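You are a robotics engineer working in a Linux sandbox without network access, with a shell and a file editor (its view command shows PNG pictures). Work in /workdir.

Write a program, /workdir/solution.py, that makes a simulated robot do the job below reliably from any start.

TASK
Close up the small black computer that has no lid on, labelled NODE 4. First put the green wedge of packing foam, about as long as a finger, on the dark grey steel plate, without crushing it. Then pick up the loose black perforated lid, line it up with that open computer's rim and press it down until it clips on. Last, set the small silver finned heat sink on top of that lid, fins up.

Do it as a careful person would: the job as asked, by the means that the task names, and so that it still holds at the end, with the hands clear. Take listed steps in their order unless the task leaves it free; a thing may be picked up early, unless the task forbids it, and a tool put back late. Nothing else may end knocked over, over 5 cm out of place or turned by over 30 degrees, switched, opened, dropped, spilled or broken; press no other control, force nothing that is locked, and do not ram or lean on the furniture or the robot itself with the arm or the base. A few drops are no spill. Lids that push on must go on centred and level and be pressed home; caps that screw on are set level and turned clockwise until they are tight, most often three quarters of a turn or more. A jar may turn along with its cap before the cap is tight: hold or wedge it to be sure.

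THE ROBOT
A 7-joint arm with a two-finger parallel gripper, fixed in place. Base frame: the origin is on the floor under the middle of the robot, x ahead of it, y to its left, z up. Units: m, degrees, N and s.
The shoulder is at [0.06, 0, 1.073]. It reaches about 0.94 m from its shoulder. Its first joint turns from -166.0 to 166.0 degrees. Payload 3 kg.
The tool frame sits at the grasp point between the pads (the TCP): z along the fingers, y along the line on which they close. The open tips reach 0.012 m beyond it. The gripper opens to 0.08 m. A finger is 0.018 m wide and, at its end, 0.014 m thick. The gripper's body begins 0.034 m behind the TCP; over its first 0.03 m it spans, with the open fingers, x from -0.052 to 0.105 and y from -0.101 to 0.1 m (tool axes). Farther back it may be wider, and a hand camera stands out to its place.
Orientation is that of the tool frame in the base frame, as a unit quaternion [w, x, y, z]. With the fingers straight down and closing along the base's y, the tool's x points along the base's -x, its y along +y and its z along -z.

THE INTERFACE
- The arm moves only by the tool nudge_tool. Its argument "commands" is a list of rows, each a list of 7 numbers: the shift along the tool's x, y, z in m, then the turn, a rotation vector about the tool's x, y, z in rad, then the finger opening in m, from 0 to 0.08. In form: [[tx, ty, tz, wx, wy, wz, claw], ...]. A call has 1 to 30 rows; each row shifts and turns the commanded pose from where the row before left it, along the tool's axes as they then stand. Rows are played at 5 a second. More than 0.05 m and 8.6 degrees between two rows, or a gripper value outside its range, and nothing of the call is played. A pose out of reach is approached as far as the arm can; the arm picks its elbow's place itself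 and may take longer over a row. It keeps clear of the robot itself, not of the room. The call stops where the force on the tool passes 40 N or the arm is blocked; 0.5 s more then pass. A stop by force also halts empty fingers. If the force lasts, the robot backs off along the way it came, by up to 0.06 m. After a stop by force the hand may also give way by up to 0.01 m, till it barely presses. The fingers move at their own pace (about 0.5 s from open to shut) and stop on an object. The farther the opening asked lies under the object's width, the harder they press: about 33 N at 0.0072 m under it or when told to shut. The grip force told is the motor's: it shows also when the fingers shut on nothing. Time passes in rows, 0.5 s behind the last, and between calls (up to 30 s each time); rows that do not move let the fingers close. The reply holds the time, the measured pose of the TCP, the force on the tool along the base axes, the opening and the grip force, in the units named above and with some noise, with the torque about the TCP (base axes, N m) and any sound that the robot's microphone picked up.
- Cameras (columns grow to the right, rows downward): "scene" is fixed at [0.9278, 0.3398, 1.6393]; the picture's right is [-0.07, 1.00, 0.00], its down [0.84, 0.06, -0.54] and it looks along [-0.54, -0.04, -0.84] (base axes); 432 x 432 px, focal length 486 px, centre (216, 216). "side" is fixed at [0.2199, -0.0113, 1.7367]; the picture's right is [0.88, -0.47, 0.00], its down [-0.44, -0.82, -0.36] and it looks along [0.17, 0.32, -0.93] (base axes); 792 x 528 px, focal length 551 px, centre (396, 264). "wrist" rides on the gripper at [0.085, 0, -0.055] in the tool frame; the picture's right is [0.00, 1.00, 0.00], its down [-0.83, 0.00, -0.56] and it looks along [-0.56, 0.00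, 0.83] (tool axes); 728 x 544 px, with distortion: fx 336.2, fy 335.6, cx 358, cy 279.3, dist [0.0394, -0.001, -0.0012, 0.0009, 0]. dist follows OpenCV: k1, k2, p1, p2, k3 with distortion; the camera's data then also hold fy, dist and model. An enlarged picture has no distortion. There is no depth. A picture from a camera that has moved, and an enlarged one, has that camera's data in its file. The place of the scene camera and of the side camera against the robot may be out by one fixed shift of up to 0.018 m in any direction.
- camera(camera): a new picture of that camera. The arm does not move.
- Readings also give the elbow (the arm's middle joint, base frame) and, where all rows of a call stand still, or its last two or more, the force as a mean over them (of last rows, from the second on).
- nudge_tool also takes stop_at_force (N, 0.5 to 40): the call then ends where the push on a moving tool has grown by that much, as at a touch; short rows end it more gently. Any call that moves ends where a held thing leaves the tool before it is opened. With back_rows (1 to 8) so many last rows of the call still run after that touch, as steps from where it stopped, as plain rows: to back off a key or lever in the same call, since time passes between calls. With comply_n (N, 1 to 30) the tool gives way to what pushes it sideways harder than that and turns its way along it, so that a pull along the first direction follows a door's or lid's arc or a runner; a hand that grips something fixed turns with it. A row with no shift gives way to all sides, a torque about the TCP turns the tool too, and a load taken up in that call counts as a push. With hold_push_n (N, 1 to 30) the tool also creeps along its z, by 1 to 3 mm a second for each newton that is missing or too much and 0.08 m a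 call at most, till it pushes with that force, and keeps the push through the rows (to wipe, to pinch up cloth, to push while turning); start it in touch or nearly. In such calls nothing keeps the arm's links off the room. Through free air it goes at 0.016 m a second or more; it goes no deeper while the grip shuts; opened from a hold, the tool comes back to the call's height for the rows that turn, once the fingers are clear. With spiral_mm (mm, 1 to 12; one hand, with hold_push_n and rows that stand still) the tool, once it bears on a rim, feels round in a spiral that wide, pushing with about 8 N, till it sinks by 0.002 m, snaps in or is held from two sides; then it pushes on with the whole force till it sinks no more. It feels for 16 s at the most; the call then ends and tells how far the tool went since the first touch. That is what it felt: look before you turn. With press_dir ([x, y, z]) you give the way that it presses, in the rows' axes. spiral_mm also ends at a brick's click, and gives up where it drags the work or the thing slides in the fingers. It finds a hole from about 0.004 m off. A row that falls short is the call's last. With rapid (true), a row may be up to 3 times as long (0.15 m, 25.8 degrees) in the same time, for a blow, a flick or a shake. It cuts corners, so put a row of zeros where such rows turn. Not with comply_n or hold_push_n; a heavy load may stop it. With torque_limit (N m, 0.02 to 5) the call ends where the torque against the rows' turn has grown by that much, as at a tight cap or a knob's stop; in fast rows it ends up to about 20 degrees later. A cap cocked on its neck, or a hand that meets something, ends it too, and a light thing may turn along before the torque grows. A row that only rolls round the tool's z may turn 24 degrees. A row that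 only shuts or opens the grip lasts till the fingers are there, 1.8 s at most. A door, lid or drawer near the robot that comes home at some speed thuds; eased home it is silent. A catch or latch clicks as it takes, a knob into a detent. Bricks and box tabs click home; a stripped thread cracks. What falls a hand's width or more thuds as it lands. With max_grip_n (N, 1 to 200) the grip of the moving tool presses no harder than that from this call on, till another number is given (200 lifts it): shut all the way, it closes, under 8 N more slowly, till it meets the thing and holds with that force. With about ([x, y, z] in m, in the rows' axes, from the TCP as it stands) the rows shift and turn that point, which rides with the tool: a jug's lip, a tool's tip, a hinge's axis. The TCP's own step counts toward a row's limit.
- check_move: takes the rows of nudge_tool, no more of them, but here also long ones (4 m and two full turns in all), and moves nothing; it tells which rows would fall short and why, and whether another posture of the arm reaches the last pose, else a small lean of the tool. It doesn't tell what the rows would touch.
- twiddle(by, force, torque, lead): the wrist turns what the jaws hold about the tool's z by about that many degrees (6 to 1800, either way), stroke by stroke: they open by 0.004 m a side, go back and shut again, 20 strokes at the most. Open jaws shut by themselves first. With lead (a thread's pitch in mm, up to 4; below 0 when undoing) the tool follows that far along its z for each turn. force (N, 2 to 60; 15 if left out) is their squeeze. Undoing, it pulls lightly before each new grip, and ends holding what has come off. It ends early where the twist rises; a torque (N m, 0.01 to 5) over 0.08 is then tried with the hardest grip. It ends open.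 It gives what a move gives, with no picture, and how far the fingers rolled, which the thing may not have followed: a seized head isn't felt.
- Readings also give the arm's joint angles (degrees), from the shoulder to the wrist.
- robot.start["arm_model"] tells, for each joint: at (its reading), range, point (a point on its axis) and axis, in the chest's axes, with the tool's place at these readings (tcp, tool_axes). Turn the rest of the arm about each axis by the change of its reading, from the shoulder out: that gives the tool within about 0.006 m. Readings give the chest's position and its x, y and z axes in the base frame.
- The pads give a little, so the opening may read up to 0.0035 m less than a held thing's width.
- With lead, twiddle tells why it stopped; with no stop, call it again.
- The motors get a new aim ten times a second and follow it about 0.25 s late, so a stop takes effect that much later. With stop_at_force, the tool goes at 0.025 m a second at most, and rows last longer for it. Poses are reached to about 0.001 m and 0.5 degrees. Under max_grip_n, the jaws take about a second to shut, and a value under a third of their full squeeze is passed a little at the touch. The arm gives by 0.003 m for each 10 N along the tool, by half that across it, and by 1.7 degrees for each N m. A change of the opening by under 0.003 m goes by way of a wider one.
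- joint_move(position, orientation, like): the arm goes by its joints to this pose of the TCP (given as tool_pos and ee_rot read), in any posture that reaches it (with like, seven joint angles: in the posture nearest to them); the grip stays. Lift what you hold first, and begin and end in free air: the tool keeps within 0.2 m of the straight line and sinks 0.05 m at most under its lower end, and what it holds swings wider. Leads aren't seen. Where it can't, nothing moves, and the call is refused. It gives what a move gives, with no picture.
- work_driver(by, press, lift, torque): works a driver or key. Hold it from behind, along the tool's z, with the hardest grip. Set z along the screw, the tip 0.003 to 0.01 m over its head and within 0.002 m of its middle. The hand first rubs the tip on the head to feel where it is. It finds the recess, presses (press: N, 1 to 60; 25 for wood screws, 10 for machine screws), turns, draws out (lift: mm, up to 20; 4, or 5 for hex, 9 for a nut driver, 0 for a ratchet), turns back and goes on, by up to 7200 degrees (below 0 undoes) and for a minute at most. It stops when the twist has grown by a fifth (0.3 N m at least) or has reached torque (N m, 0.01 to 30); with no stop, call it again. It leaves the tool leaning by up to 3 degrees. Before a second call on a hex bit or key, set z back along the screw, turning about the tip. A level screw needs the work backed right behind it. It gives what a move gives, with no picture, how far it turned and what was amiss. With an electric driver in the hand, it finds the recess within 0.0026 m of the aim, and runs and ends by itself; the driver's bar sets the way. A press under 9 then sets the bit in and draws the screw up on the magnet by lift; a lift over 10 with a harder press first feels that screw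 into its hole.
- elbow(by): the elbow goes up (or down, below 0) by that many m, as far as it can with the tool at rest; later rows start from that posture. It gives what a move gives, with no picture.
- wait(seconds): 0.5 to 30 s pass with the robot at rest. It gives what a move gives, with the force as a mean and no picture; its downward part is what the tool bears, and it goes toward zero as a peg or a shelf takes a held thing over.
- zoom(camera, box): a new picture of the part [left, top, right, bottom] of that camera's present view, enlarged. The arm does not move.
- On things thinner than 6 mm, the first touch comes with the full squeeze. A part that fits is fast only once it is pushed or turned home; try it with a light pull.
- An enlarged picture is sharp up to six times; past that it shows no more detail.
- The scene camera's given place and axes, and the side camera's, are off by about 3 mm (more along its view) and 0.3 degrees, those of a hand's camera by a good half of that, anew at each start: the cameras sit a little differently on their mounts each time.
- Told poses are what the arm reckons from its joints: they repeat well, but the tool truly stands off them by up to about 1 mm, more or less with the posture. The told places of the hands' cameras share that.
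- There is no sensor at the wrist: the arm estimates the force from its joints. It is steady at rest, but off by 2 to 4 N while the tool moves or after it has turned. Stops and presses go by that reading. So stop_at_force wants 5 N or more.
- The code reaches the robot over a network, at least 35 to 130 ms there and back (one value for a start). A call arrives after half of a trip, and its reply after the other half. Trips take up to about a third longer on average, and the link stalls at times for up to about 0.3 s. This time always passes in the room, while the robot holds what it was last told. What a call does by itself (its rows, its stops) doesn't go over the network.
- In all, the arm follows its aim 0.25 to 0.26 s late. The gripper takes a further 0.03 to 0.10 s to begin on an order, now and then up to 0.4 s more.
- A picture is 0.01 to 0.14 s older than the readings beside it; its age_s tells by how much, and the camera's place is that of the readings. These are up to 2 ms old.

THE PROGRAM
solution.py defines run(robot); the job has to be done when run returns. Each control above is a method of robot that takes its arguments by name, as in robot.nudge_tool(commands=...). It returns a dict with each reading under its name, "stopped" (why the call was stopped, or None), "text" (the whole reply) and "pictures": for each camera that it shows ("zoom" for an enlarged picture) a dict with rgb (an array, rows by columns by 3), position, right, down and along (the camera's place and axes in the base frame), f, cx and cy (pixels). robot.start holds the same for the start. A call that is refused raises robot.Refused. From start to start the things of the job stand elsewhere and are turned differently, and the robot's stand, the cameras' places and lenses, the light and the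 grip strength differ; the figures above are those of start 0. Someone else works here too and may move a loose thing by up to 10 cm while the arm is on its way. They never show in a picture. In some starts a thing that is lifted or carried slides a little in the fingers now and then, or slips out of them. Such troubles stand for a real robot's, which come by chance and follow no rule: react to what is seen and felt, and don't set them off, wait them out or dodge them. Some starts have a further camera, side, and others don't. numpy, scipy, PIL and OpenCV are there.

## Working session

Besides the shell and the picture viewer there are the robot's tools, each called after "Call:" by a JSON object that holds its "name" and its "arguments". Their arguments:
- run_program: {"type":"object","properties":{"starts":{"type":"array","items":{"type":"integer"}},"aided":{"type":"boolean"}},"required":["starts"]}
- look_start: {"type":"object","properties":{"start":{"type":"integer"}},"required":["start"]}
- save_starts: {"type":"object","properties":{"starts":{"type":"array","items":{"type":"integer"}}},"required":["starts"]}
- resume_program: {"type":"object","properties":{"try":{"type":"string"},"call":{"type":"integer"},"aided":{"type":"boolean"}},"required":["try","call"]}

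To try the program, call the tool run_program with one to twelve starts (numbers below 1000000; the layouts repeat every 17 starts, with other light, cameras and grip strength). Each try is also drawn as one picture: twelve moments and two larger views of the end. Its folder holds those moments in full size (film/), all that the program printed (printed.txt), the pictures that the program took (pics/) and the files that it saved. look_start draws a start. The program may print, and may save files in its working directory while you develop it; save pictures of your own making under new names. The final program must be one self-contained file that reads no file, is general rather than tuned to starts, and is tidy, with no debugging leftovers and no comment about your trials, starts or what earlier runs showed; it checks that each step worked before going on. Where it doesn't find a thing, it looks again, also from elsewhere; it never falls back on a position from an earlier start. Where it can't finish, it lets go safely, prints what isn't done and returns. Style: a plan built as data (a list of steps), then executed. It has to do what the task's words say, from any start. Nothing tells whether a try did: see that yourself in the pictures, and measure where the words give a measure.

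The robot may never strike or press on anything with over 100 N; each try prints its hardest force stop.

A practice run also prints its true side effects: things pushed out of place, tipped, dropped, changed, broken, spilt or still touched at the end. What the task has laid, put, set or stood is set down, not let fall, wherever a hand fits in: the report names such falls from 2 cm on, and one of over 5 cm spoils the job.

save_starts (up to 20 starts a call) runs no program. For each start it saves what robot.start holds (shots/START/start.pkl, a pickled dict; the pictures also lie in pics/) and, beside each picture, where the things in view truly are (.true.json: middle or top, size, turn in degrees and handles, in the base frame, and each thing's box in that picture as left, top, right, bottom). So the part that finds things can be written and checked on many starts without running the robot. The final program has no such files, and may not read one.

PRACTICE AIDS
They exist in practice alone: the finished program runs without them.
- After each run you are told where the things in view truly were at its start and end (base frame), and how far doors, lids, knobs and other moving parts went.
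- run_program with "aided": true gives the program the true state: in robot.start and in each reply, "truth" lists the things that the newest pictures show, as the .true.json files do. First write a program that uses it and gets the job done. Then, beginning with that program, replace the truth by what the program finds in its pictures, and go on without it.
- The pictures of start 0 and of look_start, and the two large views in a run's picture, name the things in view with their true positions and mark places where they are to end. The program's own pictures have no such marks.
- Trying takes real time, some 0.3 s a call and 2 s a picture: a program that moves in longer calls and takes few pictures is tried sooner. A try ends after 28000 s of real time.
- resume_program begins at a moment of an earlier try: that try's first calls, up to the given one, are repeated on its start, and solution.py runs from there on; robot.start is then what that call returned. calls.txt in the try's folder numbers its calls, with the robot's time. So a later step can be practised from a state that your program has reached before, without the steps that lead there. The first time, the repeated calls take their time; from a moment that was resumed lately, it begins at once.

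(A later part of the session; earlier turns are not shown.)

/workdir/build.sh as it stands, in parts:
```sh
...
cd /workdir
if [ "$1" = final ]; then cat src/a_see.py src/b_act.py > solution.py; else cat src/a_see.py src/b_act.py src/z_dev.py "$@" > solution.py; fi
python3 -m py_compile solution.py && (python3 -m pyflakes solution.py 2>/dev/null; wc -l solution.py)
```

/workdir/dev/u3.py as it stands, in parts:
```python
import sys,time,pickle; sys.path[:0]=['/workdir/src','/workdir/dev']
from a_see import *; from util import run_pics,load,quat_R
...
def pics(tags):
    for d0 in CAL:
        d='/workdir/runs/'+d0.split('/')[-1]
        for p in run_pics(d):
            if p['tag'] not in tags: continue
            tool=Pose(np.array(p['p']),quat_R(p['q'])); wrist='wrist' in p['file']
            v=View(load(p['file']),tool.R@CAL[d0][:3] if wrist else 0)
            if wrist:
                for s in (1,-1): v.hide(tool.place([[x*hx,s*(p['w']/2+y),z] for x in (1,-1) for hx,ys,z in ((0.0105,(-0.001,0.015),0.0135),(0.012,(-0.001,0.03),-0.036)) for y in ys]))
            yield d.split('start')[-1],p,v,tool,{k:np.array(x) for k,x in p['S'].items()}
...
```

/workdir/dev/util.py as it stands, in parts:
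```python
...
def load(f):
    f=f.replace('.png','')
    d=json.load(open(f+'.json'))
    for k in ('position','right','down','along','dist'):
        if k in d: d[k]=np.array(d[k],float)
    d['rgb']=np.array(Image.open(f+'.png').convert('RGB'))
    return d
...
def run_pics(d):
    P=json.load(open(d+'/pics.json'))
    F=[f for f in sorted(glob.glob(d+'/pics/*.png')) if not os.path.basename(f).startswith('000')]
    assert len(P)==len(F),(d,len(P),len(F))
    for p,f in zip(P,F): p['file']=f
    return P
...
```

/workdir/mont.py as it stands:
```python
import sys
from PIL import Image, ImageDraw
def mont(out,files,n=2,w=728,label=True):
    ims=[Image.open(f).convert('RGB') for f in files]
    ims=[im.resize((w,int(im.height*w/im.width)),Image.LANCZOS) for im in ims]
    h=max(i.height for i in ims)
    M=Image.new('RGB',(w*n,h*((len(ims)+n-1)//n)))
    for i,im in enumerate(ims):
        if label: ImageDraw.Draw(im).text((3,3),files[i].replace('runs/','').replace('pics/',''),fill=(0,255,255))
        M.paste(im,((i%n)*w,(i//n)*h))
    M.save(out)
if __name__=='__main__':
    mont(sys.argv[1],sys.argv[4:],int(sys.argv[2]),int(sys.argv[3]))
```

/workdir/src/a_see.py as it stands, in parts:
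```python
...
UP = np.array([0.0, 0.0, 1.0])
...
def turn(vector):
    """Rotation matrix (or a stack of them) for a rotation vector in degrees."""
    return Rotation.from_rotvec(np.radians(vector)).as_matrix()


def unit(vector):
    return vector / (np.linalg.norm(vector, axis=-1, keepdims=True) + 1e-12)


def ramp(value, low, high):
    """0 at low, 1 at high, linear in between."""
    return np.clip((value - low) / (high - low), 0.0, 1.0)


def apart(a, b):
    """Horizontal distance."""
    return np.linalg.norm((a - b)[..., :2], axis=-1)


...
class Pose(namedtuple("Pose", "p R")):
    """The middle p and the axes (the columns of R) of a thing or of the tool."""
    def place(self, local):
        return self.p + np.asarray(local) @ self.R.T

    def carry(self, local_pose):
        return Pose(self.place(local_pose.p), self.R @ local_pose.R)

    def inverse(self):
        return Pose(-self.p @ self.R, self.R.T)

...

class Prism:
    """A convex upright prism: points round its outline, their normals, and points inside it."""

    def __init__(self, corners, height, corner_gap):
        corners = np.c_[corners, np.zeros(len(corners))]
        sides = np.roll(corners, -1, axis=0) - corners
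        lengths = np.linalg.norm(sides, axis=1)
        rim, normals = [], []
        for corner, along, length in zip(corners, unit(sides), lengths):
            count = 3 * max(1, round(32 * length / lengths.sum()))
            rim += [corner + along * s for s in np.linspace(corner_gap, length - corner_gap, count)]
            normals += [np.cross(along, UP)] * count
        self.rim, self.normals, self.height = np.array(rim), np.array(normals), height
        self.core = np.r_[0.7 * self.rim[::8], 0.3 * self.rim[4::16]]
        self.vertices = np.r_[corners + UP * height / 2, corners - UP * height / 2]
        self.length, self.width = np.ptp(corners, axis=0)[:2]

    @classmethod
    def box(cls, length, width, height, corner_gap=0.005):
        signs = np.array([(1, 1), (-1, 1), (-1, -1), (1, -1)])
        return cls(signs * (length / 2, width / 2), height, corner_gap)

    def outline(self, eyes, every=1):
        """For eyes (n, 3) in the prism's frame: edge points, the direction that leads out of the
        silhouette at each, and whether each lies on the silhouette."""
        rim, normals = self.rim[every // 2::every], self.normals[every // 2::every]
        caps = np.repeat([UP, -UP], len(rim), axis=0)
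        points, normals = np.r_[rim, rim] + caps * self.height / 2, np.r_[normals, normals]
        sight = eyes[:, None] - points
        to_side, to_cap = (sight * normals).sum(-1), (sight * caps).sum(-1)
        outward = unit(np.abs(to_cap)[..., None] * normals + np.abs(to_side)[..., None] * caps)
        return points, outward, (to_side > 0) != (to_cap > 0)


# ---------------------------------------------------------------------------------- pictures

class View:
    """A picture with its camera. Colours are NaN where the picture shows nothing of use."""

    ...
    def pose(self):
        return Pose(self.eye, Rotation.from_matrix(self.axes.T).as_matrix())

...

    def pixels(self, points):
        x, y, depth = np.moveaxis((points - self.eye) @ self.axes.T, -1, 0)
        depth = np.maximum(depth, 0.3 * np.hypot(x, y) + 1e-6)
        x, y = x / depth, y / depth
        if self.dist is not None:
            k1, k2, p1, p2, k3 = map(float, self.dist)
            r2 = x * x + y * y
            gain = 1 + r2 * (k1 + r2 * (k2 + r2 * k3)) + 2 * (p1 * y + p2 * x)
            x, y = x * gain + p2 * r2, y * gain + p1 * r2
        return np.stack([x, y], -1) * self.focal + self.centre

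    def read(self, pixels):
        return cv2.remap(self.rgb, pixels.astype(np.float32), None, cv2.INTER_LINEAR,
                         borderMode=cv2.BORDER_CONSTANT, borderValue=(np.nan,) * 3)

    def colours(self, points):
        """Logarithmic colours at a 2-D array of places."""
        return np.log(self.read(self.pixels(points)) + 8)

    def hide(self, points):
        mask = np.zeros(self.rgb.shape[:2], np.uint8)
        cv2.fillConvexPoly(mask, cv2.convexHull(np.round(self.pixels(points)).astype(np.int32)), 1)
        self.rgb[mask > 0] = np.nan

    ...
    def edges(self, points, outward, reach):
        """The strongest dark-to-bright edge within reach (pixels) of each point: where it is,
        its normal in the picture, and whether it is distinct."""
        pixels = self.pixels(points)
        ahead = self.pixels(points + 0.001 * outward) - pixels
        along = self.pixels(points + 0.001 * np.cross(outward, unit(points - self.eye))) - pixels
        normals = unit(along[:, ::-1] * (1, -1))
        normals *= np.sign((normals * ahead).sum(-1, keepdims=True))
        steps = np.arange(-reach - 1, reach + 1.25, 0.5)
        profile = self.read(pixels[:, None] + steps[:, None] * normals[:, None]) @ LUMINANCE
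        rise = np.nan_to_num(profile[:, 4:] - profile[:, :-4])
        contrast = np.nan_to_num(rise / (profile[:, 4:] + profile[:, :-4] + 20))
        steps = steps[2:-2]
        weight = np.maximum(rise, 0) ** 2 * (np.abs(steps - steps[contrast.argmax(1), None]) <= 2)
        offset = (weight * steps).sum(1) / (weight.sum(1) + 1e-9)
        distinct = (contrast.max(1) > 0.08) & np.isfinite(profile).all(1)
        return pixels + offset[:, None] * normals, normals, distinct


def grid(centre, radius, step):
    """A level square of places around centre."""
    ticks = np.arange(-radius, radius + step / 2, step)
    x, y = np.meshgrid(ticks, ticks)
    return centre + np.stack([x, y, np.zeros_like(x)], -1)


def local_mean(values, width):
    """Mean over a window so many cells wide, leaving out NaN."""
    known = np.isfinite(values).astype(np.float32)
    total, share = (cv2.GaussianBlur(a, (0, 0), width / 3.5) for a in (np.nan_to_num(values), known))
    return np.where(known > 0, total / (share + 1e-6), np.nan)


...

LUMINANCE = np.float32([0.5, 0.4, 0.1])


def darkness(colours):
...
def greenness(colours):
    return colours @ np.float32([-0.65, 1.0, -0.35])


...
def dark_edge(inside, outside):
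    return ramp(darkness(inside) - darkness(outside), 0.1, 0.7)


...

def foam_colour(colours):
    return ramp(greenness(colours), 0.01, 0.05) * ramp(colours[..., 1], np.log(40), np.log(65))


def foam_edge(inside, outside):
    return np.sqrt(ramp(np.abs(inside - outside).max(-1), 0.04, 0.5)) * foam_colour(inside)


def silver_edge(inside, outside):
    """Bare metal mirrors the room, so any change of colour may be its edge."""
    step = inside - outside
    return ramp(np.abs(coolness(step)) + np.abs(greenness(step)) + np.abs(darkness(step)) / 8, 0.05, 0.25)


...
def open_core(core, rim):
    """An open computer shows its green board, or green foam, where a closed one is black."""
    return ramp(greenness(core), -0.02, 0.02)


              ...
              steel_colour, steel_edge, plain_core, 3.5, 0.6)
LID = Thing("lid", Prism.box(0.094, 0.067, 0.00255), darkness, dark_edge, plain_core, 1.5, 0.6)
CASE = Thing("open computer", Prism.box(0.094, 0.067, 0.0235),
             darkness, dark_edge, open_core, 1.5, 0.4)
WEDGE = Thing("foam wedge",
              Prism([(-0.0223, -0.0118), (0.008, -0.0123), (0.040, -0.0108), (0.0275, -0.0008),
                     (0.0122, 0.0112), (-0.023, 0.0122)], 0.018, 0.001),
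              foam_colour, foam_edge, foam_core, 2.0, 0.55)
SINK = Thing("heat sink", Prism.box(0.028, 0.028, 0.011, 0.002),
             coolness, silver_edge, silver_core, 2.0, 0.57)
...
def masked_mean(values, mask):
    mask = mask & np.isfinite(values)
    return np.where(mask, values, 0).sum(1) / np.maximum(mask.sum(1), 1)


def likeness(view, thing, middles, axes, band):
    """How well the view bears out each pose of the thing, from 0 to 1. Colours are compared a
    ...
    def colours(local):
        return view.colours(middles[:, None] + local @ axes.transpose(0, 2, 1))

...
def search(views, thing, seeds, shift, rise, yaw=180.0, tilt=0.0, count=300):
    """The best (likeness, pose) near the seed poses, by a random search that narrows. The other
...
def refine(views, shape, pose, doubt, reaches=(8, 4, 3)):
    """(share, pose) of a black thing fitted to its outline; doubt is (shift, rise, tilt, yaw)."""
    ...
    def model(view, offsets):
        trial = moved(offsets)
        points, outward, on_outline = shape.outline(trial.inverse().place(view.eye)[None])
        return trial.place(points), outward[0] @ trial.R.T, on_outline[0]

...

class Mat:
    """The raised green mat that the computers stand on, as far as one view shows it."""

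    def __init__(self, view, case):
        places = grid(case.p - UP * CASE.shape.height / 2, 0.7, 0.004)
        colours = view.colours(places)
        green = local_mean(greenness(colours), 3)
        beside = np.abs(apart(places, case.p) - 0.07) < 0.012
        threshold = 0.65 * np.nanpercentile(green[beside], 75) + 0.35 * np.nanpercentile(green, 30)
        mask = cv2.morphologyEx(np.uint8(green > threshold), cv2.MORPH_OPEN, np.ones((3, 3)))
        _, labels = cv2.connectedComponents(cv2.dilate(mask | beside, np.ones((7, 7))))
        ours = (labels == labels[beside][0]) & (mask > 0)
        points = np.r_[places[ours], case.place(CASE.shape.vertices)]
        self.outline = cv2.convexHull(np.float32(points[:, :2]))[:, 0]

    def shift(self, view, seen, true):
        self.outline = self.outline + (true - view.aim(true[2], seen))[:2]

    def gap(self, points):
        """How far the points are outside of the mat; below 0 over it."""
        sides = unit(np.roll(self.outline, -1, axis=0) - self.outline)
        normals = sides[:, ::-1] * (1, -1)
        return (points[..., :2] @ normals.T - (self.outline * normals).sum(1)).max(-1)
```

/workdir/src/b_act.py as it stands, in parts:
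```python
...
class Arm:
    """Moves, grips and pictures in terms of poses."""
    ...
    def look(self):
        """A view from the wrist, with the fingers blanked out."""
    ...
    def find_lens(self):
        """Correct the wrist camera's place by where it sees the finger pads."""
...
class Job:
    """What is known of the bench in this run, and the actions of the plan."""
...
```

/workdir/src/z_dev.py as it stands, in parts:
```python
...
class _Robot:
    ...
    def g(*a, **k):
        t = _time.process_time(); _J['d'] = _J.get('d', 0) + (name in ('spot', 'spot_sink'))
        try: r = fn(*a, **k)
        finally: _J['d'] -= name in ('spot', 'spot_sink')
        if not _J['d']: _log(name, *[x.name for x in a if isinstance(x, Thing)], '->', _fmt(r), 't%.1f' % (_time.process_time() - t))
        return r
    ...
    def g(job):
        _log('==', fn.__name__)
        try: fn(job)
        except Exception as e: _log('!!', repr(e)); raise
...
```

```bash
cd /workdir && head -60 runs/011_start0/log.txt | cut -c1-210; ls runs/011_start0/pics | grep png | head -20; python3 mont.py pics/a.png 3 600 $(ls runs/011_start0/pics/*wrist.png | sed -n '2p;5,9p')
```

```text
start W=[0.696, 0.34, 0.835, -91.0, 13.0] C=[0.71, 0.333, 0.817, 87.0, 0.0] L=[0.43, 0.3, 0.782, -90.0, 0.0] H=[0.399, 0.565, 0.785, -3.0, 0.0] P=[0.358, 0.086, 0.782, 50.0, 0.0]
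== measure_bench
  #1 2.8 nudge 11  [0.3911, 0.305, 1.0103] F [0.6, 2.4, 2.0] w 0.08 0.0 q [66, -13, -23, 142, -6, 50, 0]   
  #2 camera {'camera': 'wrist'}
  #3 4.1 nudge 3  [0.3452, 0.3487, 1.0102] F [1.3, 1.5, 2.3] w 0.08 0.1 q [68, -13, -17, 142, -5, 51, 8]   
  #4 camera {'camera': 'wrist'}
  #5 camera {'camera': 'wrist'}
surface_height -> [0.7749, 0.9309] t0.8
== measure_case
  #6 camera {'camera': 'scene'}
spot open computer -> [[0.7412, Pose([0.7096 0.328  0.8124] yaw -92.5 tilt 0.0)], [0.4310, Pose([0.697  0.3154 0.8124] yaw 177.3 tilt 0.0)], [0.2312, Pose([0.7651 0.5133 0.8124] yaw -93.9 tilt 0.0)], [0.0774, P
  #7 8.9 nudge 13  [0.7101, 0.3282, 0.9262] F [0.4, -0.3, 4.7] w 0.08 0.1 q [41, 43, -20, 79, 15, 61, -68]   
  #8 camera {'camera': 'wrist'}
search open computer -> [0.4969, Pose([0.7059 0.3267 0.8376] yaw 88.1 tilt 0.0)] t0.1
  #9 10.1 nudge 1  [0.7059, 0.3269, 0.9479] F [0.0, 0.2, 4.5] w 0.08 0.0 q [42, 40, -20, 81, 14, 61, -69]   
  #10 camera {'camera': 'wrist'}
  #11 11.2 nudge 2  [0.7063, 0.3272, 0.9124] F [0.5, -0.6, 2.9] w 0.08 0.1 q [41, 43, -19, 81, 15, 59, -69]   
  #12 camera {'camera': 'wrist'}
search open computer -> [0.4062, Pose([0.7053 0.3277 0.8353] yaw 86.7 tilt 0.0)] t0.2
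refine -> [0.4635, Pose([0.7045 0.3262 0.8372] yaw 87.3 tilt 0.0)] t0.1
== pick_wedge
  #13 12.4 nudge 1  [0.7039, 0.3256, 0.9341] F [1.5, -1.9, 3.0] w 0.08 0.0 q [41, 40, -19, 82, 14, 60, -68]   
  #14 camera {'camera': 'wrist'}
search foam wedge -> [0.9655, Pose([0.8029 0.3576 0.773 ] yaw -91.6 tilt 66.1)] t0.3
search foam wedge -> [0.9519, Pose([0.6571 0.3194 0.8323] yaw -91.8 tilt 76.3)] t0.3
search foam wedge -> [0.9235, Pose([0.6633 0.3192 0.8561] yaw -94.2 tilt 75.5)] t0.3
  #15 15.1 nudge 5  [0.8029, 0.3592, 0.8554] F [1.8, 0.1, 2.8] w 0.08 0.1 q [33, 67, -15, 47, 16, 58, -68]   
  #16 camera {'camera': 'wrist'}
search foam wedge -> [0.9260, Pose([0.7866 0.3479 0.775 ] yaw -90.2 tilt 89.5)] t0.3
search foam wedge -> [0.9011, Pose([0.7726 0.3296 0.8307] yaw 91.1 tilt 83.5)] t0.3
search foam wedge -> [0.3924, Pose([0.7212 0.3742 0.855 ] yaw 24.4 tilt 13.5)] t0.4
  #17 17.3 nudge 2  [0.7871, 0.3478, 0.8795] F [2.1, 2.0, 4.3] w 0.08 0.2 q [32, 66, -15, 45, 14, 69, -69]   
  #18 camera {'camera': 'wrist'}
search foam wedge -> [0.9356, Pose([0.788  0.3544 0.7801] yaw -90.5 tilt 87.7)] t0.3
search foam wedge -> [0.8762, Pose([0.7727 0.483  0.8299] yaw 91.2 tilt 16.0)] t0.3
search foam wedge -> [0.8844, Pose([0.7084 0.322  0.8534] yaw 123.6 tilt 76.9)] t0.3
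  #19 19.1 nudge 1  [0.7879, 0.3547, 0.8785] F [2.3, 0.5, 4.0] w 0.08 0.2 q [33, 65, -15, 46, 14, 67, -68]   
  #20 19.9 nudge 1  [0.7878, 0.3549, 0.8811] F [2.9, 0.4, 3.1] w 0.08 0.0 q [33, 65, -14, 46, 14, 67, -68]   
  #21 20.8 nudge 1  [0.7883, 0.3545, 0.8803] F [1.8, 0.7, 3.2] w 0.08 0.0 q [33, 65, -15, 47, 14, 66, -68]   
  #22 21.8 nudge 1  [0.7882, 0.3545, 0.8801] F [1.7, 0.8, 3.6] w 0.0421 0.0 q [33, 65, -15, 47, 14, 66, -68]   
  #23 24.3 nudge 10 {'stop_at_force': 6} [0.7888, 0.3535, 0.8421] F [0.0, 0.5, 0.5] w 0.0421 0.1 q [32, 69, -14, 44, 14, 65, -68]   
  #24 26.7 nudge 1 {'max_grip_n': 3} [0.7885, 0.3541, 0.8424] F [0.7, 0.5, -0.7] w 0.014 0.0 q [32, 69, -14, 44, 14, 65, -68]   
  #25 28.3 nudge 5  [0.7875, 0.3543, 0.8958] F [1.6, -1.1, -0.2] w 0.014 0.2 q [34, 64, -18, 47, 17, 68, -69]   
  #26 camera {'camera': 'wrist'}
search foam wedge -> [0.5104, Pose([0.7853 0.3439 0.8348] yaw -95.3 tilt 85.4)] t0.1
  #27 29.7 nudge 1  [0.7875, 0.3546, 0.897] F [1.4, -0.7, 0.4] w 0.0796 0.1 q [34, 64, -18, 47, 17, 68, -69]   
!! Setback('the foam wedge is not in the fingers')
  #28 30.5 nudge 1  [0.7875, 0.3546, 0.897] F [1.4, -0.8, 0.6] w 0.0796 0.0 q [34, 64, -18, 47, 17, 68, -69]   
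  #29 31.9 nudge 3  [0.7883, 0.3549, 0.9473] F [-0.5, -0.8, -1.5] w 0.0796 0.0 q [34, 62, -18, 43, 16, 74, -68]   
== pick_wedge
  #30 32.7 nudge 1  [0.7871, 0.3539, 0.9345] F [-0.2, 0.5, -0.1] w 0.0796 0.1 q [33, 63, -17, 41, 16, 74, -68]   
  #31 camera {'camera': 'wrist'}
search foam wedge -> [0.9856, Pose([0.8954 0.3126 0.782 ] yaw -94.4 tilt 65.4)] t0.3
search foam wedge -> [0.8531, Pose([0.7715 0.4898 0.8317] yaw 91.8 tilt 19.8)] t0.3
search foam wedge -> [0.8601, Pose([0.7006 0.3243 0.8569] yaw 125.9 tilt 12.6)] t0.3
  #32 35.1 nudge 6  [0.8524, 0.3307, 0.8839] F [1.3, 0.6, 0.5] w 0.0796 0.0 q [27, 76, -16, 28, 16, 62, -68]   OOR
  #33 36.1 nudge 4  [0.8606, 0.3253, 0.8744] F [1.6, 1.6, 0.4] w 0.0796 0.0 q [26, 79, -15, 26, 16, 59, -68]   OOR
  #34 36.9 nudge 3  [0.8648, 0.3239, 0.8696] F [1.8, 0.8, -0.4] w 0.0796 0.1 q [26, 79, -15, 26, 16, 57, -68]   OOR
  #35 37.7 nudge 3  [0.8685, 0.321, 0.8654] F [1.9, 0.9, 0.3] w 0.0796 0.1 q [25, 79, -13, 27, 14, 55, -68]   OOR
!! Setback('the hand does not get where it has to')
000_scene.png
000_side.png
000_wrist.png
002_wrist.png
004_wrist.png
005_wrist.png
006_scene.png
008_wrist.png
010_wrist.png
013_wrist.png
015_wrist.png
017_wrist.png
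020_wrist.png
029_wrist.png
035_wrist.png
066_wrist.png
```

View /workdir/pics/a.png

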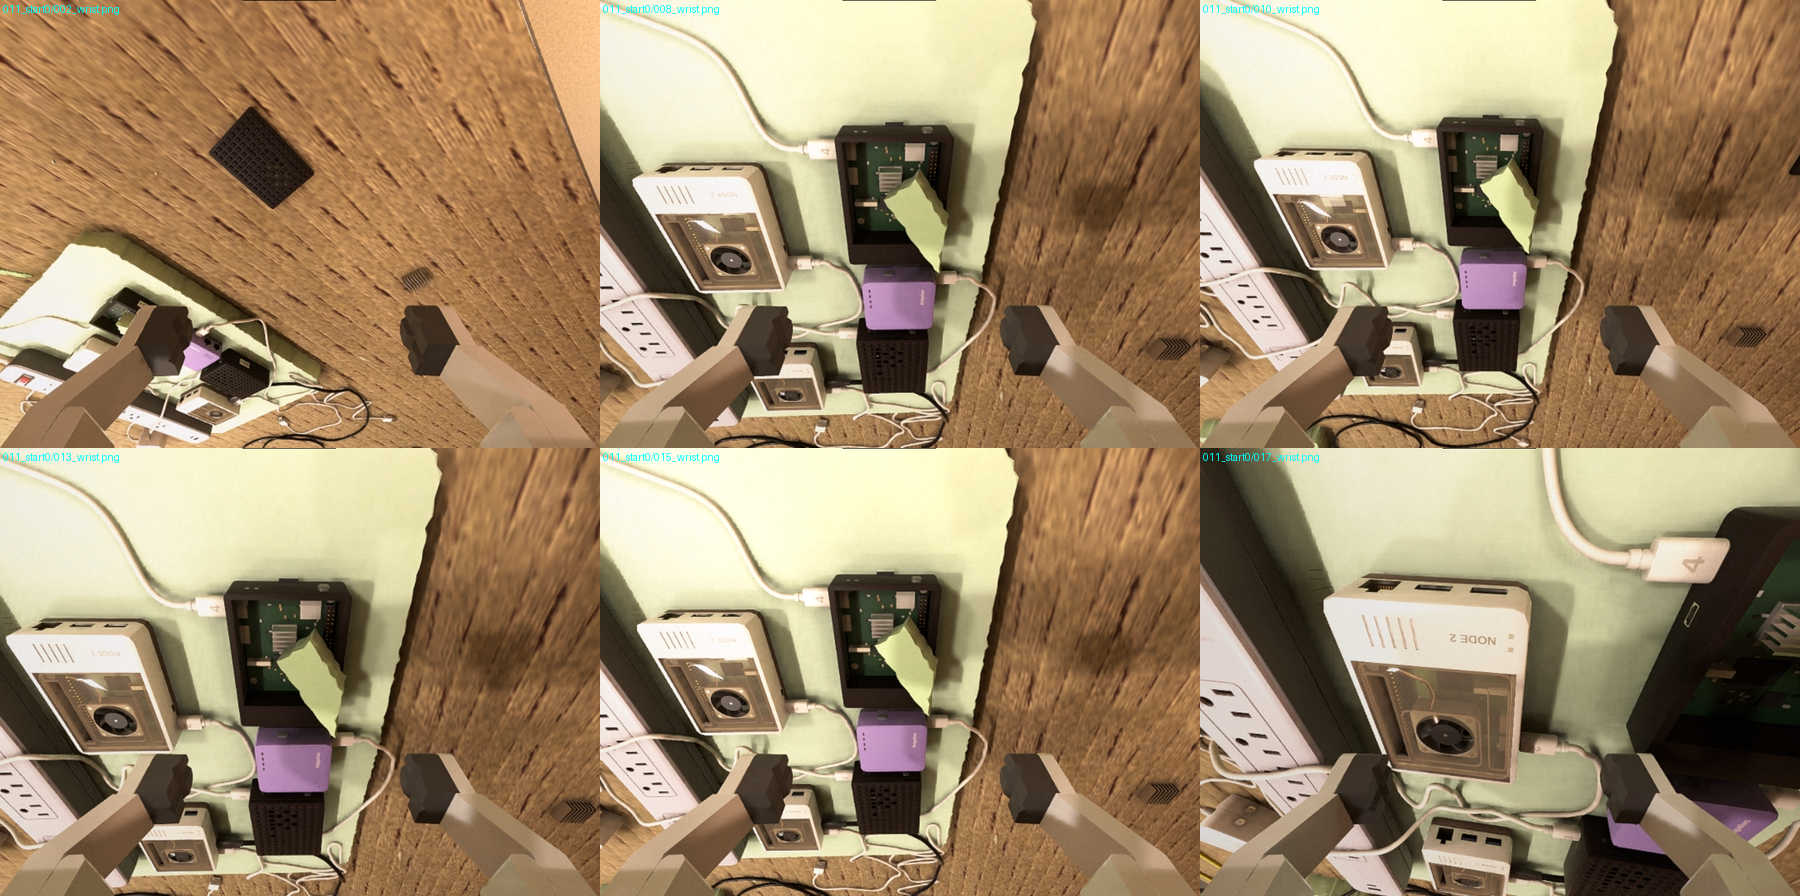

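```bash
cd /workdir && cat > dev/u7.py <<'EOF'
from u4 import *
tiles=[];done=set()
for s,p,v,tool,S in pics(('W','Wplate','Wheld')):
    W=S['W']; q=Pose(W[:3]+turn(UP*(W[3]+213))@[-0.004,0.006,0],turn(UP*(W[3]+213)))
    c=np.log(v.rgb+8); g=greenness(c); m=foam_colour(c)>0.5
    gw=greenness(v.colours(q.place(WEDGE.shape.core+UP*0.009)[None]))[0]
    if (s,p['tag']) in done: continue
    done.add((s,p['tag']))
    print(s,p['tag'],'wedge',np.nanpercentile(gw,[10,50,90])*100,'mat',np.percentile(g[m],[10,50,90])*100 if p['tag']=='W' else '')
    if p['tag']=='W': tiles.append(cv2.resize(cv2.applyColorMap((ramp(np.nan_to_num(g),0,0.25)*255).astype(np.uint8),cv2.COLORMAP_JET)[...,::-1],(480,360),interpolation=cv2.INTER_AREA))
Image.fromarray(np.vstack([np.hstack(tiles[i:i+4]) for i in range(0,8,4)])).save('/workdir/pics/a.png')
EOF
python3 dev/u7.py
```

```text
10 W wedge [15.01 15.55 15.82] mat [7.52 8.71 9.83]
10 Wheld wedge [14.22 15.27 16.51] mat 
10 Wplate wedge [13.08 13.82 14.11] mat 
11 W wedge [11.17 12.36 13.2 ] mat [4.68 6.77 8.89]
11 Wheld wedge [13.45 14.45 16.45] mat 
11 Wplate wedge [10.18 10.98 11.47] mat 
12 W wedge [12.18 13.08 13.54] mat [6.55 7.89 9.41]
12 Wheld wedge [ 8.52 12.34 14.37] mat 
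12 Wplate wedge [11.45 12.33 12.91] mat 
13 W wedge [13.72 14.49 14.91] mat [6.52 7.48 8.65]
13 Wheld wedge [14.13 14.32 14.99] mat 
13 Wplate wedge [12.14 12.88 13.18] mat 
14 W wedge [13.49 13.96 14.36] mat [6.12 7.36 8.48]
14 Wheld wedge [13.28 13.96 14.65] mat 
14 Wplate wedge [12.5  13.05 13.32] mat 
15 W wedge [15.51 16.49 17.03] mat [ 7.9   9.78 10.91]
15 Wheld wedge [15.82 16.54 17.23] mat 
15 Wplate wedge [14.65 15.02 15.62] mat 
16 W wedge [12.   12.61 13.5 ] mat [5.31 6.21 7.4 ]
16 Wheld wedge [12.15 12.93 13.49] mat 
16 Wplate wedge [ 9.85 10.58 11.41] mat 
17 W wedge [10.26 11.16 11.57] mat [3.91 4.76 5.94]
17 Wheld wedge [ 9.72 11.15 12.04] mat 
17 Wplate wedge [10.07 10.62 11.18] mat 
18 W wedge [11.7  12.41 13.03] mat [5.   5.8  6.79]
18 Wheld wedge [12.05 12.84 13.78] mat 
18 Wplate wedge [10.27 10.87 11.02] mat 
5 W wedge [12.43 13.5  13.85] mat [5.29 6.43 7.78]
5 Wheld wedge [12.87 13.5  14.45] mat 
5 Wplate wedge [10.65 11.31 11.89] mat 
6 W wedge [13.32 14.63 15.46] mat [6.94 8.25 9.59]
6 Wheld wedge [13.64 15.24 16.28] mat 
6 Wplate wedge [13.39 14.27 14.82] mat 
8 W wedge [14.24 14.98 15.72] mat [7.18 8.24 9.53]
8 Wheld wedge [13.01 14.4  15.43] mat 
8 Wplate wedge [12.62 13.36 13.94] mat 
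```

View /workdir/pics/a.png

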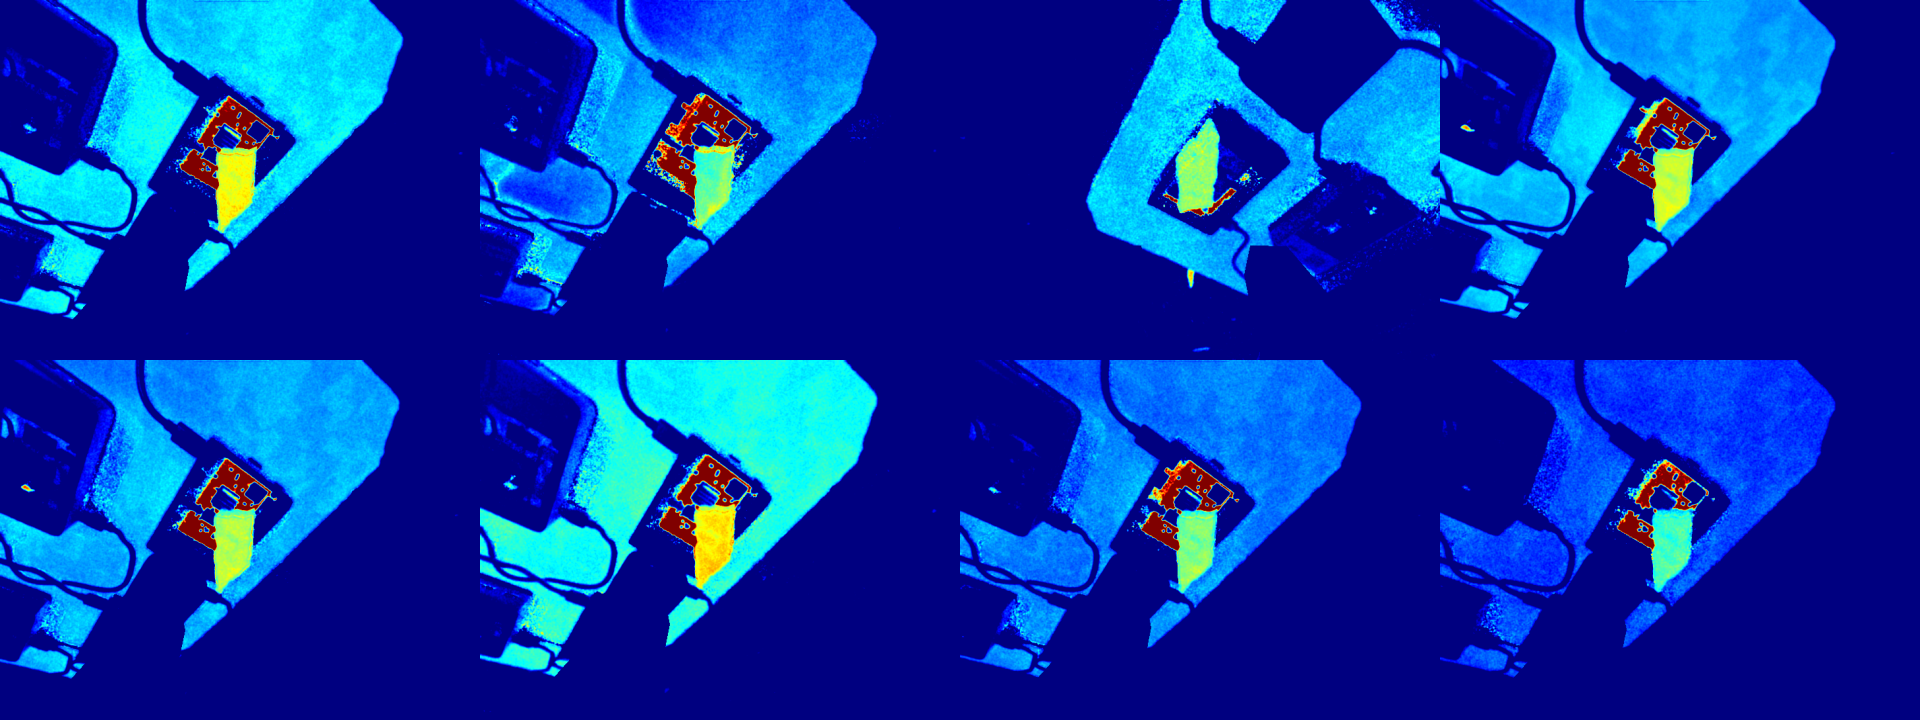

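```bash
cd /workdir && python3 - <<'EOF'
s=open('src/a_see.py').read()
a=s.index('class Prism:'); b=s.index('# ---------------------------------------------------------------------------------- pictures')
s=s[:a]+'''class Prism:
    """A convex upright prism with rounded corners: points along its edges, each with the normals
    of the two faces that meet there, and points inside it."""

    def __init__(self, corners, height, radius=0.0):
        corners = np.c_[corners, np.zeros(len(corners))]
        sides = np.roll(corners, -1, axis=0) - corners
        lengths, normals = np.linalg.norm(sides, axis=1), np.cross(unit(sides), UP)
        edges = []
        for i, (corner, length, normal) in enumerate(zip(corners, lengths, normals)):
            gap = (radius + 0.001) / length
            for cap in (UP, -UP):
                edges += [(corner + s * sides[i] + cap * height / 2, normal, cap, 0.0)
                          for s in np.linspace(gap, 1 - gap, 3 * round(32 * length / lengths.sum()))]
            axis = corner - radius * (normal + normals[i - 1])
            edges += [(axis + s * height * UP, normal, normals[i - 1], radius)
                      for s in np.linspace(-0.4, 0.4, 3 * round(20 * height / lengths.sum()))]
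        self.edges = [np.array(column) for column in zip(*edges)]
        ring = np.linspace(corners, corners + sides, 3, endpoint=False).reshape(-1, 3)
        self.core = np.r_[0.65 * ring, 0.3 * corners]
        self.vertices = np.r_[corners + UP * height / 2, corners - UP * height / 2]
        self.length, self.width, self.height = np.ptp(self.vertices, axis=0)

    @classmethod
    def box(cls, length, width, height, radius=0.0):
        signs = np.array([(1, 1), (-1, 1), (-1, -1), (1, -1)])
        return cls(signs * (length / 2, width / 2), height, radius)

    def outline(self, eyes, every=1):
        """For eyes (n, 3) in the prism's frame: edge points, the direction that leads out of the
        silhouette at each, and whether each lies on the silhouette."""
        points, one, other, radii = (column[every // 2::every] for column in self.edges)
        to_one, to_other = (eyes @ face.T - (points * face).sum(1) for face in (one, other))
        outward = unit(np.abs(to_other)[..., None] * one + np.abs(to_one)[..., None] * other)
        return points + radii[:, None] * outward, outward, (to_one > 0) != (to_other > 0)


'''+s[b:]
a=s.index('def foam_colour'); b=s.index('def silver_edge')
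s=s[:a]+'''def foam_colour(colours):
    """In a view that is balanced on the mat: greener than the mat, less so than a circuit board."""
    excess = greenness(colours) - MAT_GREEN
    return ramp(excess, 0.015, 0.04) * ramp(excess, 0.18, 0.13) * ramp(colours[..., 1], 3.4, 3.8)


def foam_edge(inside, outside):
    return foam_colour(inside) * (1 - foam_colour(outside))


'''+s[b:]
s=s.replace('''LUMINANCE = np.float32([0.5, 0.4, 0.1])
''','''LUMINANCE = np.float32([0.5, 0.4, 0.1])
MAT_GREEN = 0.07                   # the mat's greenness in a view without a colour cast
''')
s=s.replace("Prism.box(0.094, 0.067, 0.00255), darkness","Prism.box(0.094, 0.067, 0.00255, 0.0032),\n            darkness").replace("Prism.box(0.094, 0.067, 0.0235)","Prism.box(0.094, 0.067, 0.0235, 0.0032)").replace("0.011, 0.002)","0.011)")
s=s.replace('''    """An open computer shows its green board, or green foam, where a closed one is black."""
    return ramp(greenness(core), -0.02, 0.02)
''','''    """An open computer shows some green board or green foam, where a closed one is black."""
    return ramp(masked_mean(ramp(greenness(core), 0.0, 0.04), True), 0.1, 0.4)[:, None]
''')
s=s.replace('''    def pixels(self, points):''','''    def balance(self, cast):
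        self.rgb[..., 1] = (self.rgb[..., 1] + 8) * np.exp(-cast) - 8
        return self

    def pixels(self, points):''')
s=s.replace('''class Mat:''','''def green_cast(view, case):
    """How much too green the view shows the mat round the open computer."""
    places = grid(case.p - UP * CASE.shape.height / 2, 0.09, 0.003)
    green = local_mean(greenness(view.colours(places)), 3)[np.abs(apart(places, case.p) - 0.072) < 0.012]
    return np.nanpercentile(green, 75) - MAT_GREEN if np.isfinite(green).any() else 0.0


class Mat:''')
s=s.replace("0.65 * np.nanpercentile(green[beside], 75) + 0.35","0.65 * (MAT_GREEN + green_cast(view, case)) + 0.35")
s=s.replace("return trial.place(points), outward[0]","return trial.place(points[0]), outward[0]")
open('src/a_see.py','w').write(s)
EOF
cat > dev/rp.py <<'EOF'
import sys,time,pickle,json,glob,os,types; sys.path[:0]=['/workdir/dev']
exec(compile(open('/workdir/src/a_see.py').read()+open('/workdir/src/b_act.py').read(),'sol','exec'))
from util import load
from PIL import Image
np.set_printoptions(precision=2,suppress=True,linewidth=200)
def replay(d,want=lambda p:True):
    d=glob.glob('/workdir/runs/'+d)[0]; P=json.load(open(d+'/pics.json'))
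    F=[f for f in sorted(glob.glob(d+'/pics/*.png')) if not os.path.basename(f).startswith('000')]
    for p,f in zip(P,F):
        p['file']=f; p['tool']=tool=Pose(np.array(p['p']),np.array(p['R'])); p['S']={k:np.array(x) for k,x in p['S'].items()}; p['cam']=f.split('_')[-1][:-4]; p['run']=os.path.basename(d)
        if not want(p): continue
        v=View(load(f),tool.R@p['lens'] if p['cam']=='wrist' else 0).balance(p.get('cast',0) if p['cam']=='wrist' else 0)
        if p['cam']=='wrist':
            for s in (1,-1): v.hide(tool.place([[x*hx,s*(p['w']/2+y),z] for x in (1,-1) for hx,ys,z in ((0.0105,(-0.001,0.015),0.0135),(0.012,(-0.001,0.03),-0.036)) for y in ys]))
        yield p,v
def job_of(d):
    J=pickle.load(open(glob.glob('/workdir/runs/'+d)[0]+'/job.pkl','rb')); j=Job.__new__(Job); j.bench=J['bench']; j.case=Pose(*J['case']); j.middle=J['middle']
    j.mat=Mat.__new__(Mat); j.mat.outline=J['mat']; j.arm=Arm.__new__(Arm); j.arm.shoulder=np.array([.06,0,1.073]); j.arm.holding=None; j.last_seen={}; return j
def draw(v,p,items,c=None,size=(480,360),gamma=0.8):
    im=(255*(load(p['file'])['rgb']/255.)**gamma).astype(np.uint8)
    for th,q in items:
        if q is None: continue
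        V=q.place(th.shape.vertices); n=len(V)//2
        for W,col in ((V[n:],(0,128,255)),(V[:n],(255,0,0))): cv2.polylines(im,[np.round(v.pixels(W)*8).astype(np.int32)],True,col,1,cv2.LINE_AA,3)
    if c is None: im=cv2.resize(im,size,interpolation=cv2.INTER_AREA)
    else: im=cv2.getRectSubPix(im,size,tuple(v.pixels(c)))
    cv2.putText(im,'%s #%d'%(p['run'],p['n']),(3,12),0,0.45,(0,255,255)); return im
def sheet(tiles,n,f='a'):
    tiles=tiles+[tiles[0]*0]*(-len(tiles)%n); Image.fromarray(np.vstack([np.hstack(tiles[i:i+n]) for i in range(0,len(tiles),n)])).save('/workdir/pics/%s.png'%f)
EOF
cat > dev/u8.py <<'EOF'
from rp import *
import u3
V=[(v,p['S']['C']) for p,v in replay('011_start0',lambda p:p['n'] in(8,10,12))]+[(v,S['C']) for s,p,v,t,S in u3.pics(('W',)) if S['W'][2]>0.8 and t.p[2]>0.9]
rng=np.random.default_rng(1)
for v,C in V:
    t=likeness(v,CASE,C[None,:3],turn(UP*C[3])[None],0.002)[0]; o=[]
    for i in range(6):
        sc,q=search([v],CASE,[Pose(C[:3]+rng.normal(size=3)*(0.012,0.012,0.004),np.eye(3))],0.02,0.012,count=500); o+=['%.2f/%2.0f'%(sc,np.linalg.norm(q.p-C[:3])*1000)]
    print('%.2f'%t,[ '%.2f'%likeness(v,CASE,C[None,:3],turn(UP*C[3])[None],b)[0] for b in (0.004,0.008,0.013)],*o)
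EOF
python3 dev/u8.py
```

```text
0.61 ['0.80', '0.79', '0.77'] 0.74/ 3 0.72/ 3 0.70/23 0.70/23 0.74/ 3 0.73/ 3
0.64 ['0.78', '0.79', '0.79'] 0.73/ 3 0.73/ 4 0.73/ 4 0.69/28 0.73/ 4 0.73/ 3
0.68 ['0.77', '0.78', '0.73'] 0.77/ 2 0.70/21 0.70/21 0.76/ 2 0.70/21 0.70/21
0.71 ['0.81', '0.86', '0.78'] 0.68/ 1 0.68/ 1 0.68/ 2 0.68/ 2 0.68/ 2 0.68/ 1
0.60 ['0.69', '0.73', '0.77'] 0.68/ 8 0.68/ 8 0.68/ 3 0.68/ 8 0.68/ 8 0.68/ 3
0.73 ['0.86', '0.85', '0.81'] 0.92/ 5 0.91/ 6 0.92/ 5 0.91/ 5 0.91/ 5 0.91/ 6
0.81 ['0.84', '0.83', '0.79'] 0.75/ 3 0.75/ 2 0.75/ 2 0.75/ 2 0.75/ 3 0.75/ 2
0.79 ['0.85', '0.86', '0.79'] 0.75/ 2 0.75/ 2 0.75/ 2 0.75/ 2 0.75/ 2 0.75/ 2
0.77 ['0.83', '0.82', '0.78'] 0.69/ 1 0.69/ 1 0.69/ 1 0.69/ 1 0.69/ 1 0.69/ 1
0.78 ['0.83', '0.86', '0.78'] 0.73/ 2 0.74/ 2 0.74/ 1 0.74/ 1 0.74/ 2 0.73/ 1
0.80 ['0.83', '0.82', '0.77'] 0.73/ 2 0.73/ 2 0.73/ 2 0.73/ 2 0.73/ 3 0.73/ 2
0.75 ['0.82', '0.82', '0.78'] 0.72/ 1 0.72/ 2 0.72/ 1 0.72/ 2 0.72/ 2 0.72/ 2
0.75 ['0.81', '0.82', '0.77'] 0.70/ 1 0.70/ 2 0.71/ 2 0.70/ 2 0.71/ 2 0.70/ 2
0.73 ['0.82', '0.82', '0.78'] 0.72/ 4 0.72/ 4 0.72/ 4 0.72/ 4 0.72/ 4 0.72/ 4
0.64 ['0.72', '0.73', '0.77'] 0.70/ 3 0.70/ 3 0.70/ 3 0.70/ 3 0.70/ 3 0.70/ 3
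```

```bash
cd /workdir && cat > dev/u9.py <<'EOF'
from rp import *
T=[]
for p,v in replay('011_start0',lambda p:p['n']==12):
    C=p['S']['C']
    for dz in (0,0.02):
        sc,q=search([v],CASE,[Pose(C[:3]+np.array([-.25,-.3,1])*dz,turn(UP*87))],0.002,0.002,2); T.append(cv2.resize(draw(v,p,[(CASE,q)],C[:3],(300,300)),None,fx=2,fy=2)); print(sc,q.p-C[:3])
sheet(T,2)
EOF
python3 dev/u9.py; sed -i 's/^    return ramp(darkness(inside) - darkness(outside), 0.1, 0.7)$/    return np.tanh(np.maximum(darkness(inside) - darkness(outside) - 0.1, 0) \/ 0.5) * ramp(darkness(inside), -4.7, -4.1)/' src/a_see.py; python3 dev/u8.py
```

```text
0.7667262133430032 [-0. -0. -0.]
0.7040566837086397 [-0.01 -0.01  0.02]
0.58 ['0.76', '0.74', '0.73'] 0.65/ 3 0.65/ 3 0.65/ 3 0.65/ 3 0.65/ 3 0.65/ 3
0.60 ['0.76', '0.76', '0.74'] 0.62/ 3 0.62/ 3 0.62/ 3 0.62/ 3 0.62/ 3 0.62/ 3
0.63 ['0.74', '0.76', '0.70'] 0.71/ 2 0.71/ 2 0.71/ 2 0.71/ 2 0.71/ 2 0.71/ 2
0.67 ['0.79', '0.83', '0.75'] 0.64/ 2 0.64/ 2 0.64/ 1 0.64/ 1 0.64/ 2 0.64/ 2
0.56 ['0.67', '0.66', '0.74'] 0.59/ 2 0.59/ 2 0.59/ 2 0.59/ 2 0.59/ 2 0.59/ 2
0.50 ['0.83', '0.84', '0.76'] 0.85/ 6 0.85/ 6 0.85/ 7 0.85/ 7 0.85/ 6 0.85/ 7
0.75 ['0.82', '0.80', '0.76'] 0.71/ 2 0.71/ 2 0.71/ 2 0.71/ 2 0.71/ 2 0.70/ 2
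0.75 ['0.82', '0.83', '0.76'] 0.69/ 1 0.69/ 1 0.69/ 1 0.69/ 1 0.69/ 1 0.69/ 1
0.74 ['0.81', '0.79', '0.76'] 0.65/ 1 0.65/ 1 0.65/ 1 0.65/ 1 0.65/ 1 0.65/ 1
0.74 ['0.81', '0.83', '0.76'] 0.67/ 2 0.67/ 2 0.67/ 1 0.67/ 2 0.67/ 2 0.67/ 1
0.75 ['0.79', '0.79', '0.72'] 0.67/ 2 0.67/ 2 0.67/ 2 0.67/ 2 0.67/ 2 0.67/ 2
0.71 ['0.79', '0.77', '0.73'] 0.68/ 2 0.68/ 2 0.68/ 2 0.68/ 2 0.68/ 2 0.68/ 2
0.72 ['0.79', '0.74', '0.75'] 0.65/ 1 0.65/ 2 0.65/ 2 0.65/ 1 0.65/ 1 0.65/ 1
0.69 ['0.80', '0.80', '0.75'] 0.67/ 4 0.67/ 4 0.67/ 3 0.67/ 4 0.67/ 4 0.67/ 4
0.61 ['0.71', '0.71', '0.75'] 0.64/ 2 0.64/ 2 0.64/ 2 0.64/ 3 0.64/ 2 0.64/ 2
```

View /workdir/pics/a.png

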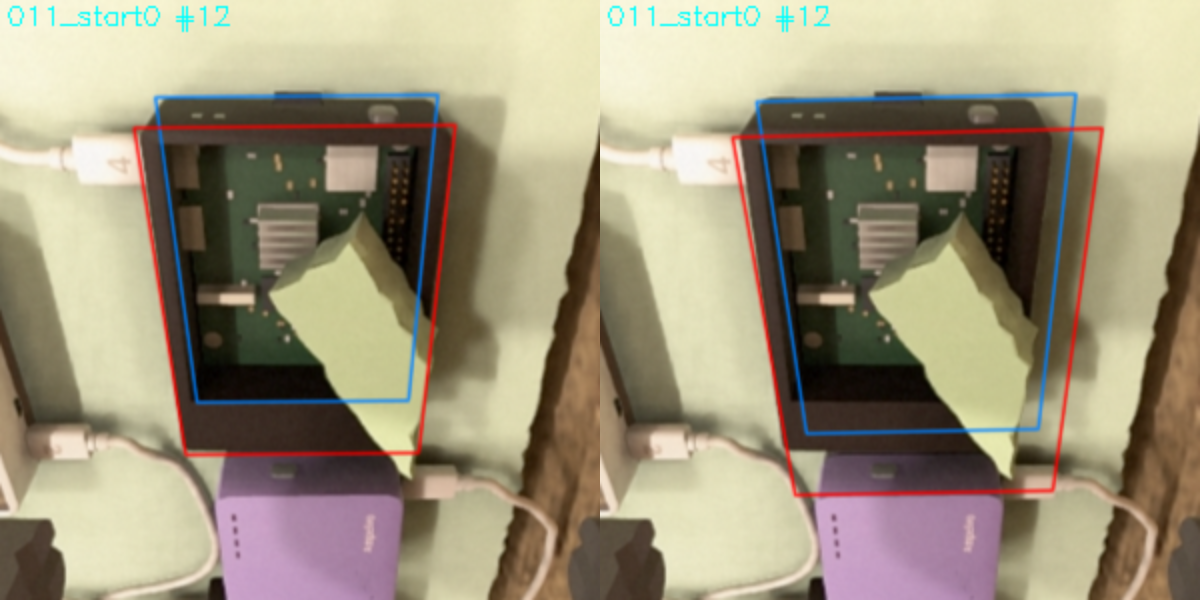

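```bash
cd /workdir && python3 - <<'EOF'
s=open('src/a_see.py').read()
s=s.replace('''        rise = np.nan_to_num(profile[:, 4:] - profile[:, :-4])
        contrast = np.nan_to_num(rise / (profile[:, 4:] + profile[:, :-4] + 20))
''','''        dark, bright = np.maximum(profile[:, :-4], 0), np.maximum(profile[:, 4:], 0)
        contrast = np.nan_to_num((bright - dark) / (bright + dark + 20))
        rise = np.nan_to_num(bright ** GAMMA - dark ** GAMMA)
''').replace("MAT_GREEN = 0.07","GAMMA = 2.2                        # turns pixel values into light, in which blur is even\nMAT_GREEN = 0.07")
s=s.replace('''        weight = np.maximum(rise, 0) ** 2 * (np.abs(steps - steps[contrast.argmax(1), None]) <= 2)
        offset = (weight * steps).sum(1) / (weight.sum(1) + 1e-9)
''','''        offset = steps[contrast.argmax(1)]
        for _ in range(2):
            weight = np.maximum(rise, 0) ** 2 * ramp(np.abs(steps - offset[:, None]), 2.5, 2.0)
            offset = (weight * steps).sum(1) / (weight.sum(1) + 1e-9)
''')
open('src/a_see.py','w').write(s)
EOF
cat > dev/u9.py <<'EOF'
import rp; from rp import *
import u3
D=list(u3.pics(('L','Lheld','Wheld','LC')))
for g in (1,2.2,3):
    rp.GAMMA=g; R=[]
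    for s in sorted({d[0] for d in D}):
        E={d[1]['tag']:d for d in D if d[0]==s and (d[1]['tag']!='Wheld' or apart(d[3].p,d[4]['C'][:3])<0.05)}
        if 'LC' not in E: continue
        a=Arm.__new__(Arm); a.lens_shift=np.zeros(3); a.tool_from_lens=Pose(np.array([0.08504,0.0001,-0.0545]),Rotation.from_matrix(np.array([[0,1,0],[-0.82689,0,-0.56236],[-0.56236,0,0.8269]]).T).as_matrix()).inverse()
        def use(t):
            a.robot=types.SimpleNamespace(camera=lambda camera:{'pictures':{'wrist':load(E[t][1]['file'])}}); a.width=E[t][1]['w']; return E[t][4]
        S=use('L'); ok=a.find_lens(); L=S['L']
        _,q=refine([a.look()],LID.shape,Pose(L[:3],turn(UP*L[3])),(0.005,0.005,5,3))
        use('Lheld'); v=a.look(); _,h=refine([v],LID.shape,a.pose.carry(Pose(UP*0.0107,np.diag([-1.,1,-1]))),(0.005,0.005,5,3)); h=a.pose.inverse().carry(h)
        C=use('Wheld')['C']; _,c=refine([a.look()],CASE.shape,Pose(C[:3],turn(UP*C[3])),(0.005,0.005,.01,3))
        S=use('LC'); v=a.look(); v.hide(c.place(CASE.shape.vertices[:4]*(.95,.95,1))); _,l=search([v],LID,[a.pose.carry(h)],0.004,0.002,2,4); sh,l=refine([v],LID.shape,l,(0.005,0.005,5,3)); h2=a.pose.inverse().carry(l)
        v=a.look(); v.hide(l.place(LID.shape.vertices*1.03)); sh2,c2=refine([v],CASE.shape,c,(0.004,0.0003,.01,1),(12,6,3))
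        R.append([ok,sh,sh2,*(1000*np.r_[q.p[2]-0.78,c.p[2]-0.81675,h.p[1:],h2.p-h.p,(c2.p-c.p)@a.pose.R[:,:2],((l.p-c2.p)-(S['L']-S['C'])[:3])@a.pose.R[:,:2]]),h.yaw%360-180,h2.yaw%360-180,c2.yaw-c.yaw])
    print(g,'ok sh sh2 | lidz casez | hy hz | dh(3) | dc(2) | rel(2) | yaws\n',np.mean(R,0),'\n',np.std(R,0))
EOF
python3 dev/u9.py
```

```text
1 ok sh sh2 | lidz casez | hy hz | dh(3) | dc(2) | rel(2) | yaws
 [ 1.    0.83  0.87  1.44 -0.19  0.01 10.68 -1.53  0.51  0.96 -0.15  0.07 -1.72  0.66  0.07  0.43 -0.14] 
 [0.   0.15 0.05 0.38 0.47 0.04 0.16 3.11 0.71 1.37 0.32 0.26 2.94 0.86 0.17 1.12 0.13]
2.2 ok sh sh2 | lidz casez | hy hz | dh(3) | dc(2) | rel(2) | yaws
 [ 1.    0.85  0.88  1.83  0.18  0.01 10.54 -0.16  0.27  0.25 -0.14  0.1  -0.39  0.41  0.05  0.34 -0.08] 
 [0.   0.16 0.02 0.4  0.46 0.04 0.15 0.48 0.62 0.53 0.35 0.21 0.76 0.61 0.18 0.61 0.14]
3 ok sh sh2 | lidz casez | hy hz | dh(3) | dc(2) | rel(2) | yaws
 [ 1.    0.82  0.87  2.02  0.35  0.01 10.5  -0.18  0.41  0.41 -0.14  0.13 -0.46  0.54  0.05  0.19 -0.05] 
 [0.   0.17 0.02 0.42 0.45 0.04 0.15 0.58 0.54 0.69 0.38 0.21 0.81 0.46 0.18 1.16 0.14]
```

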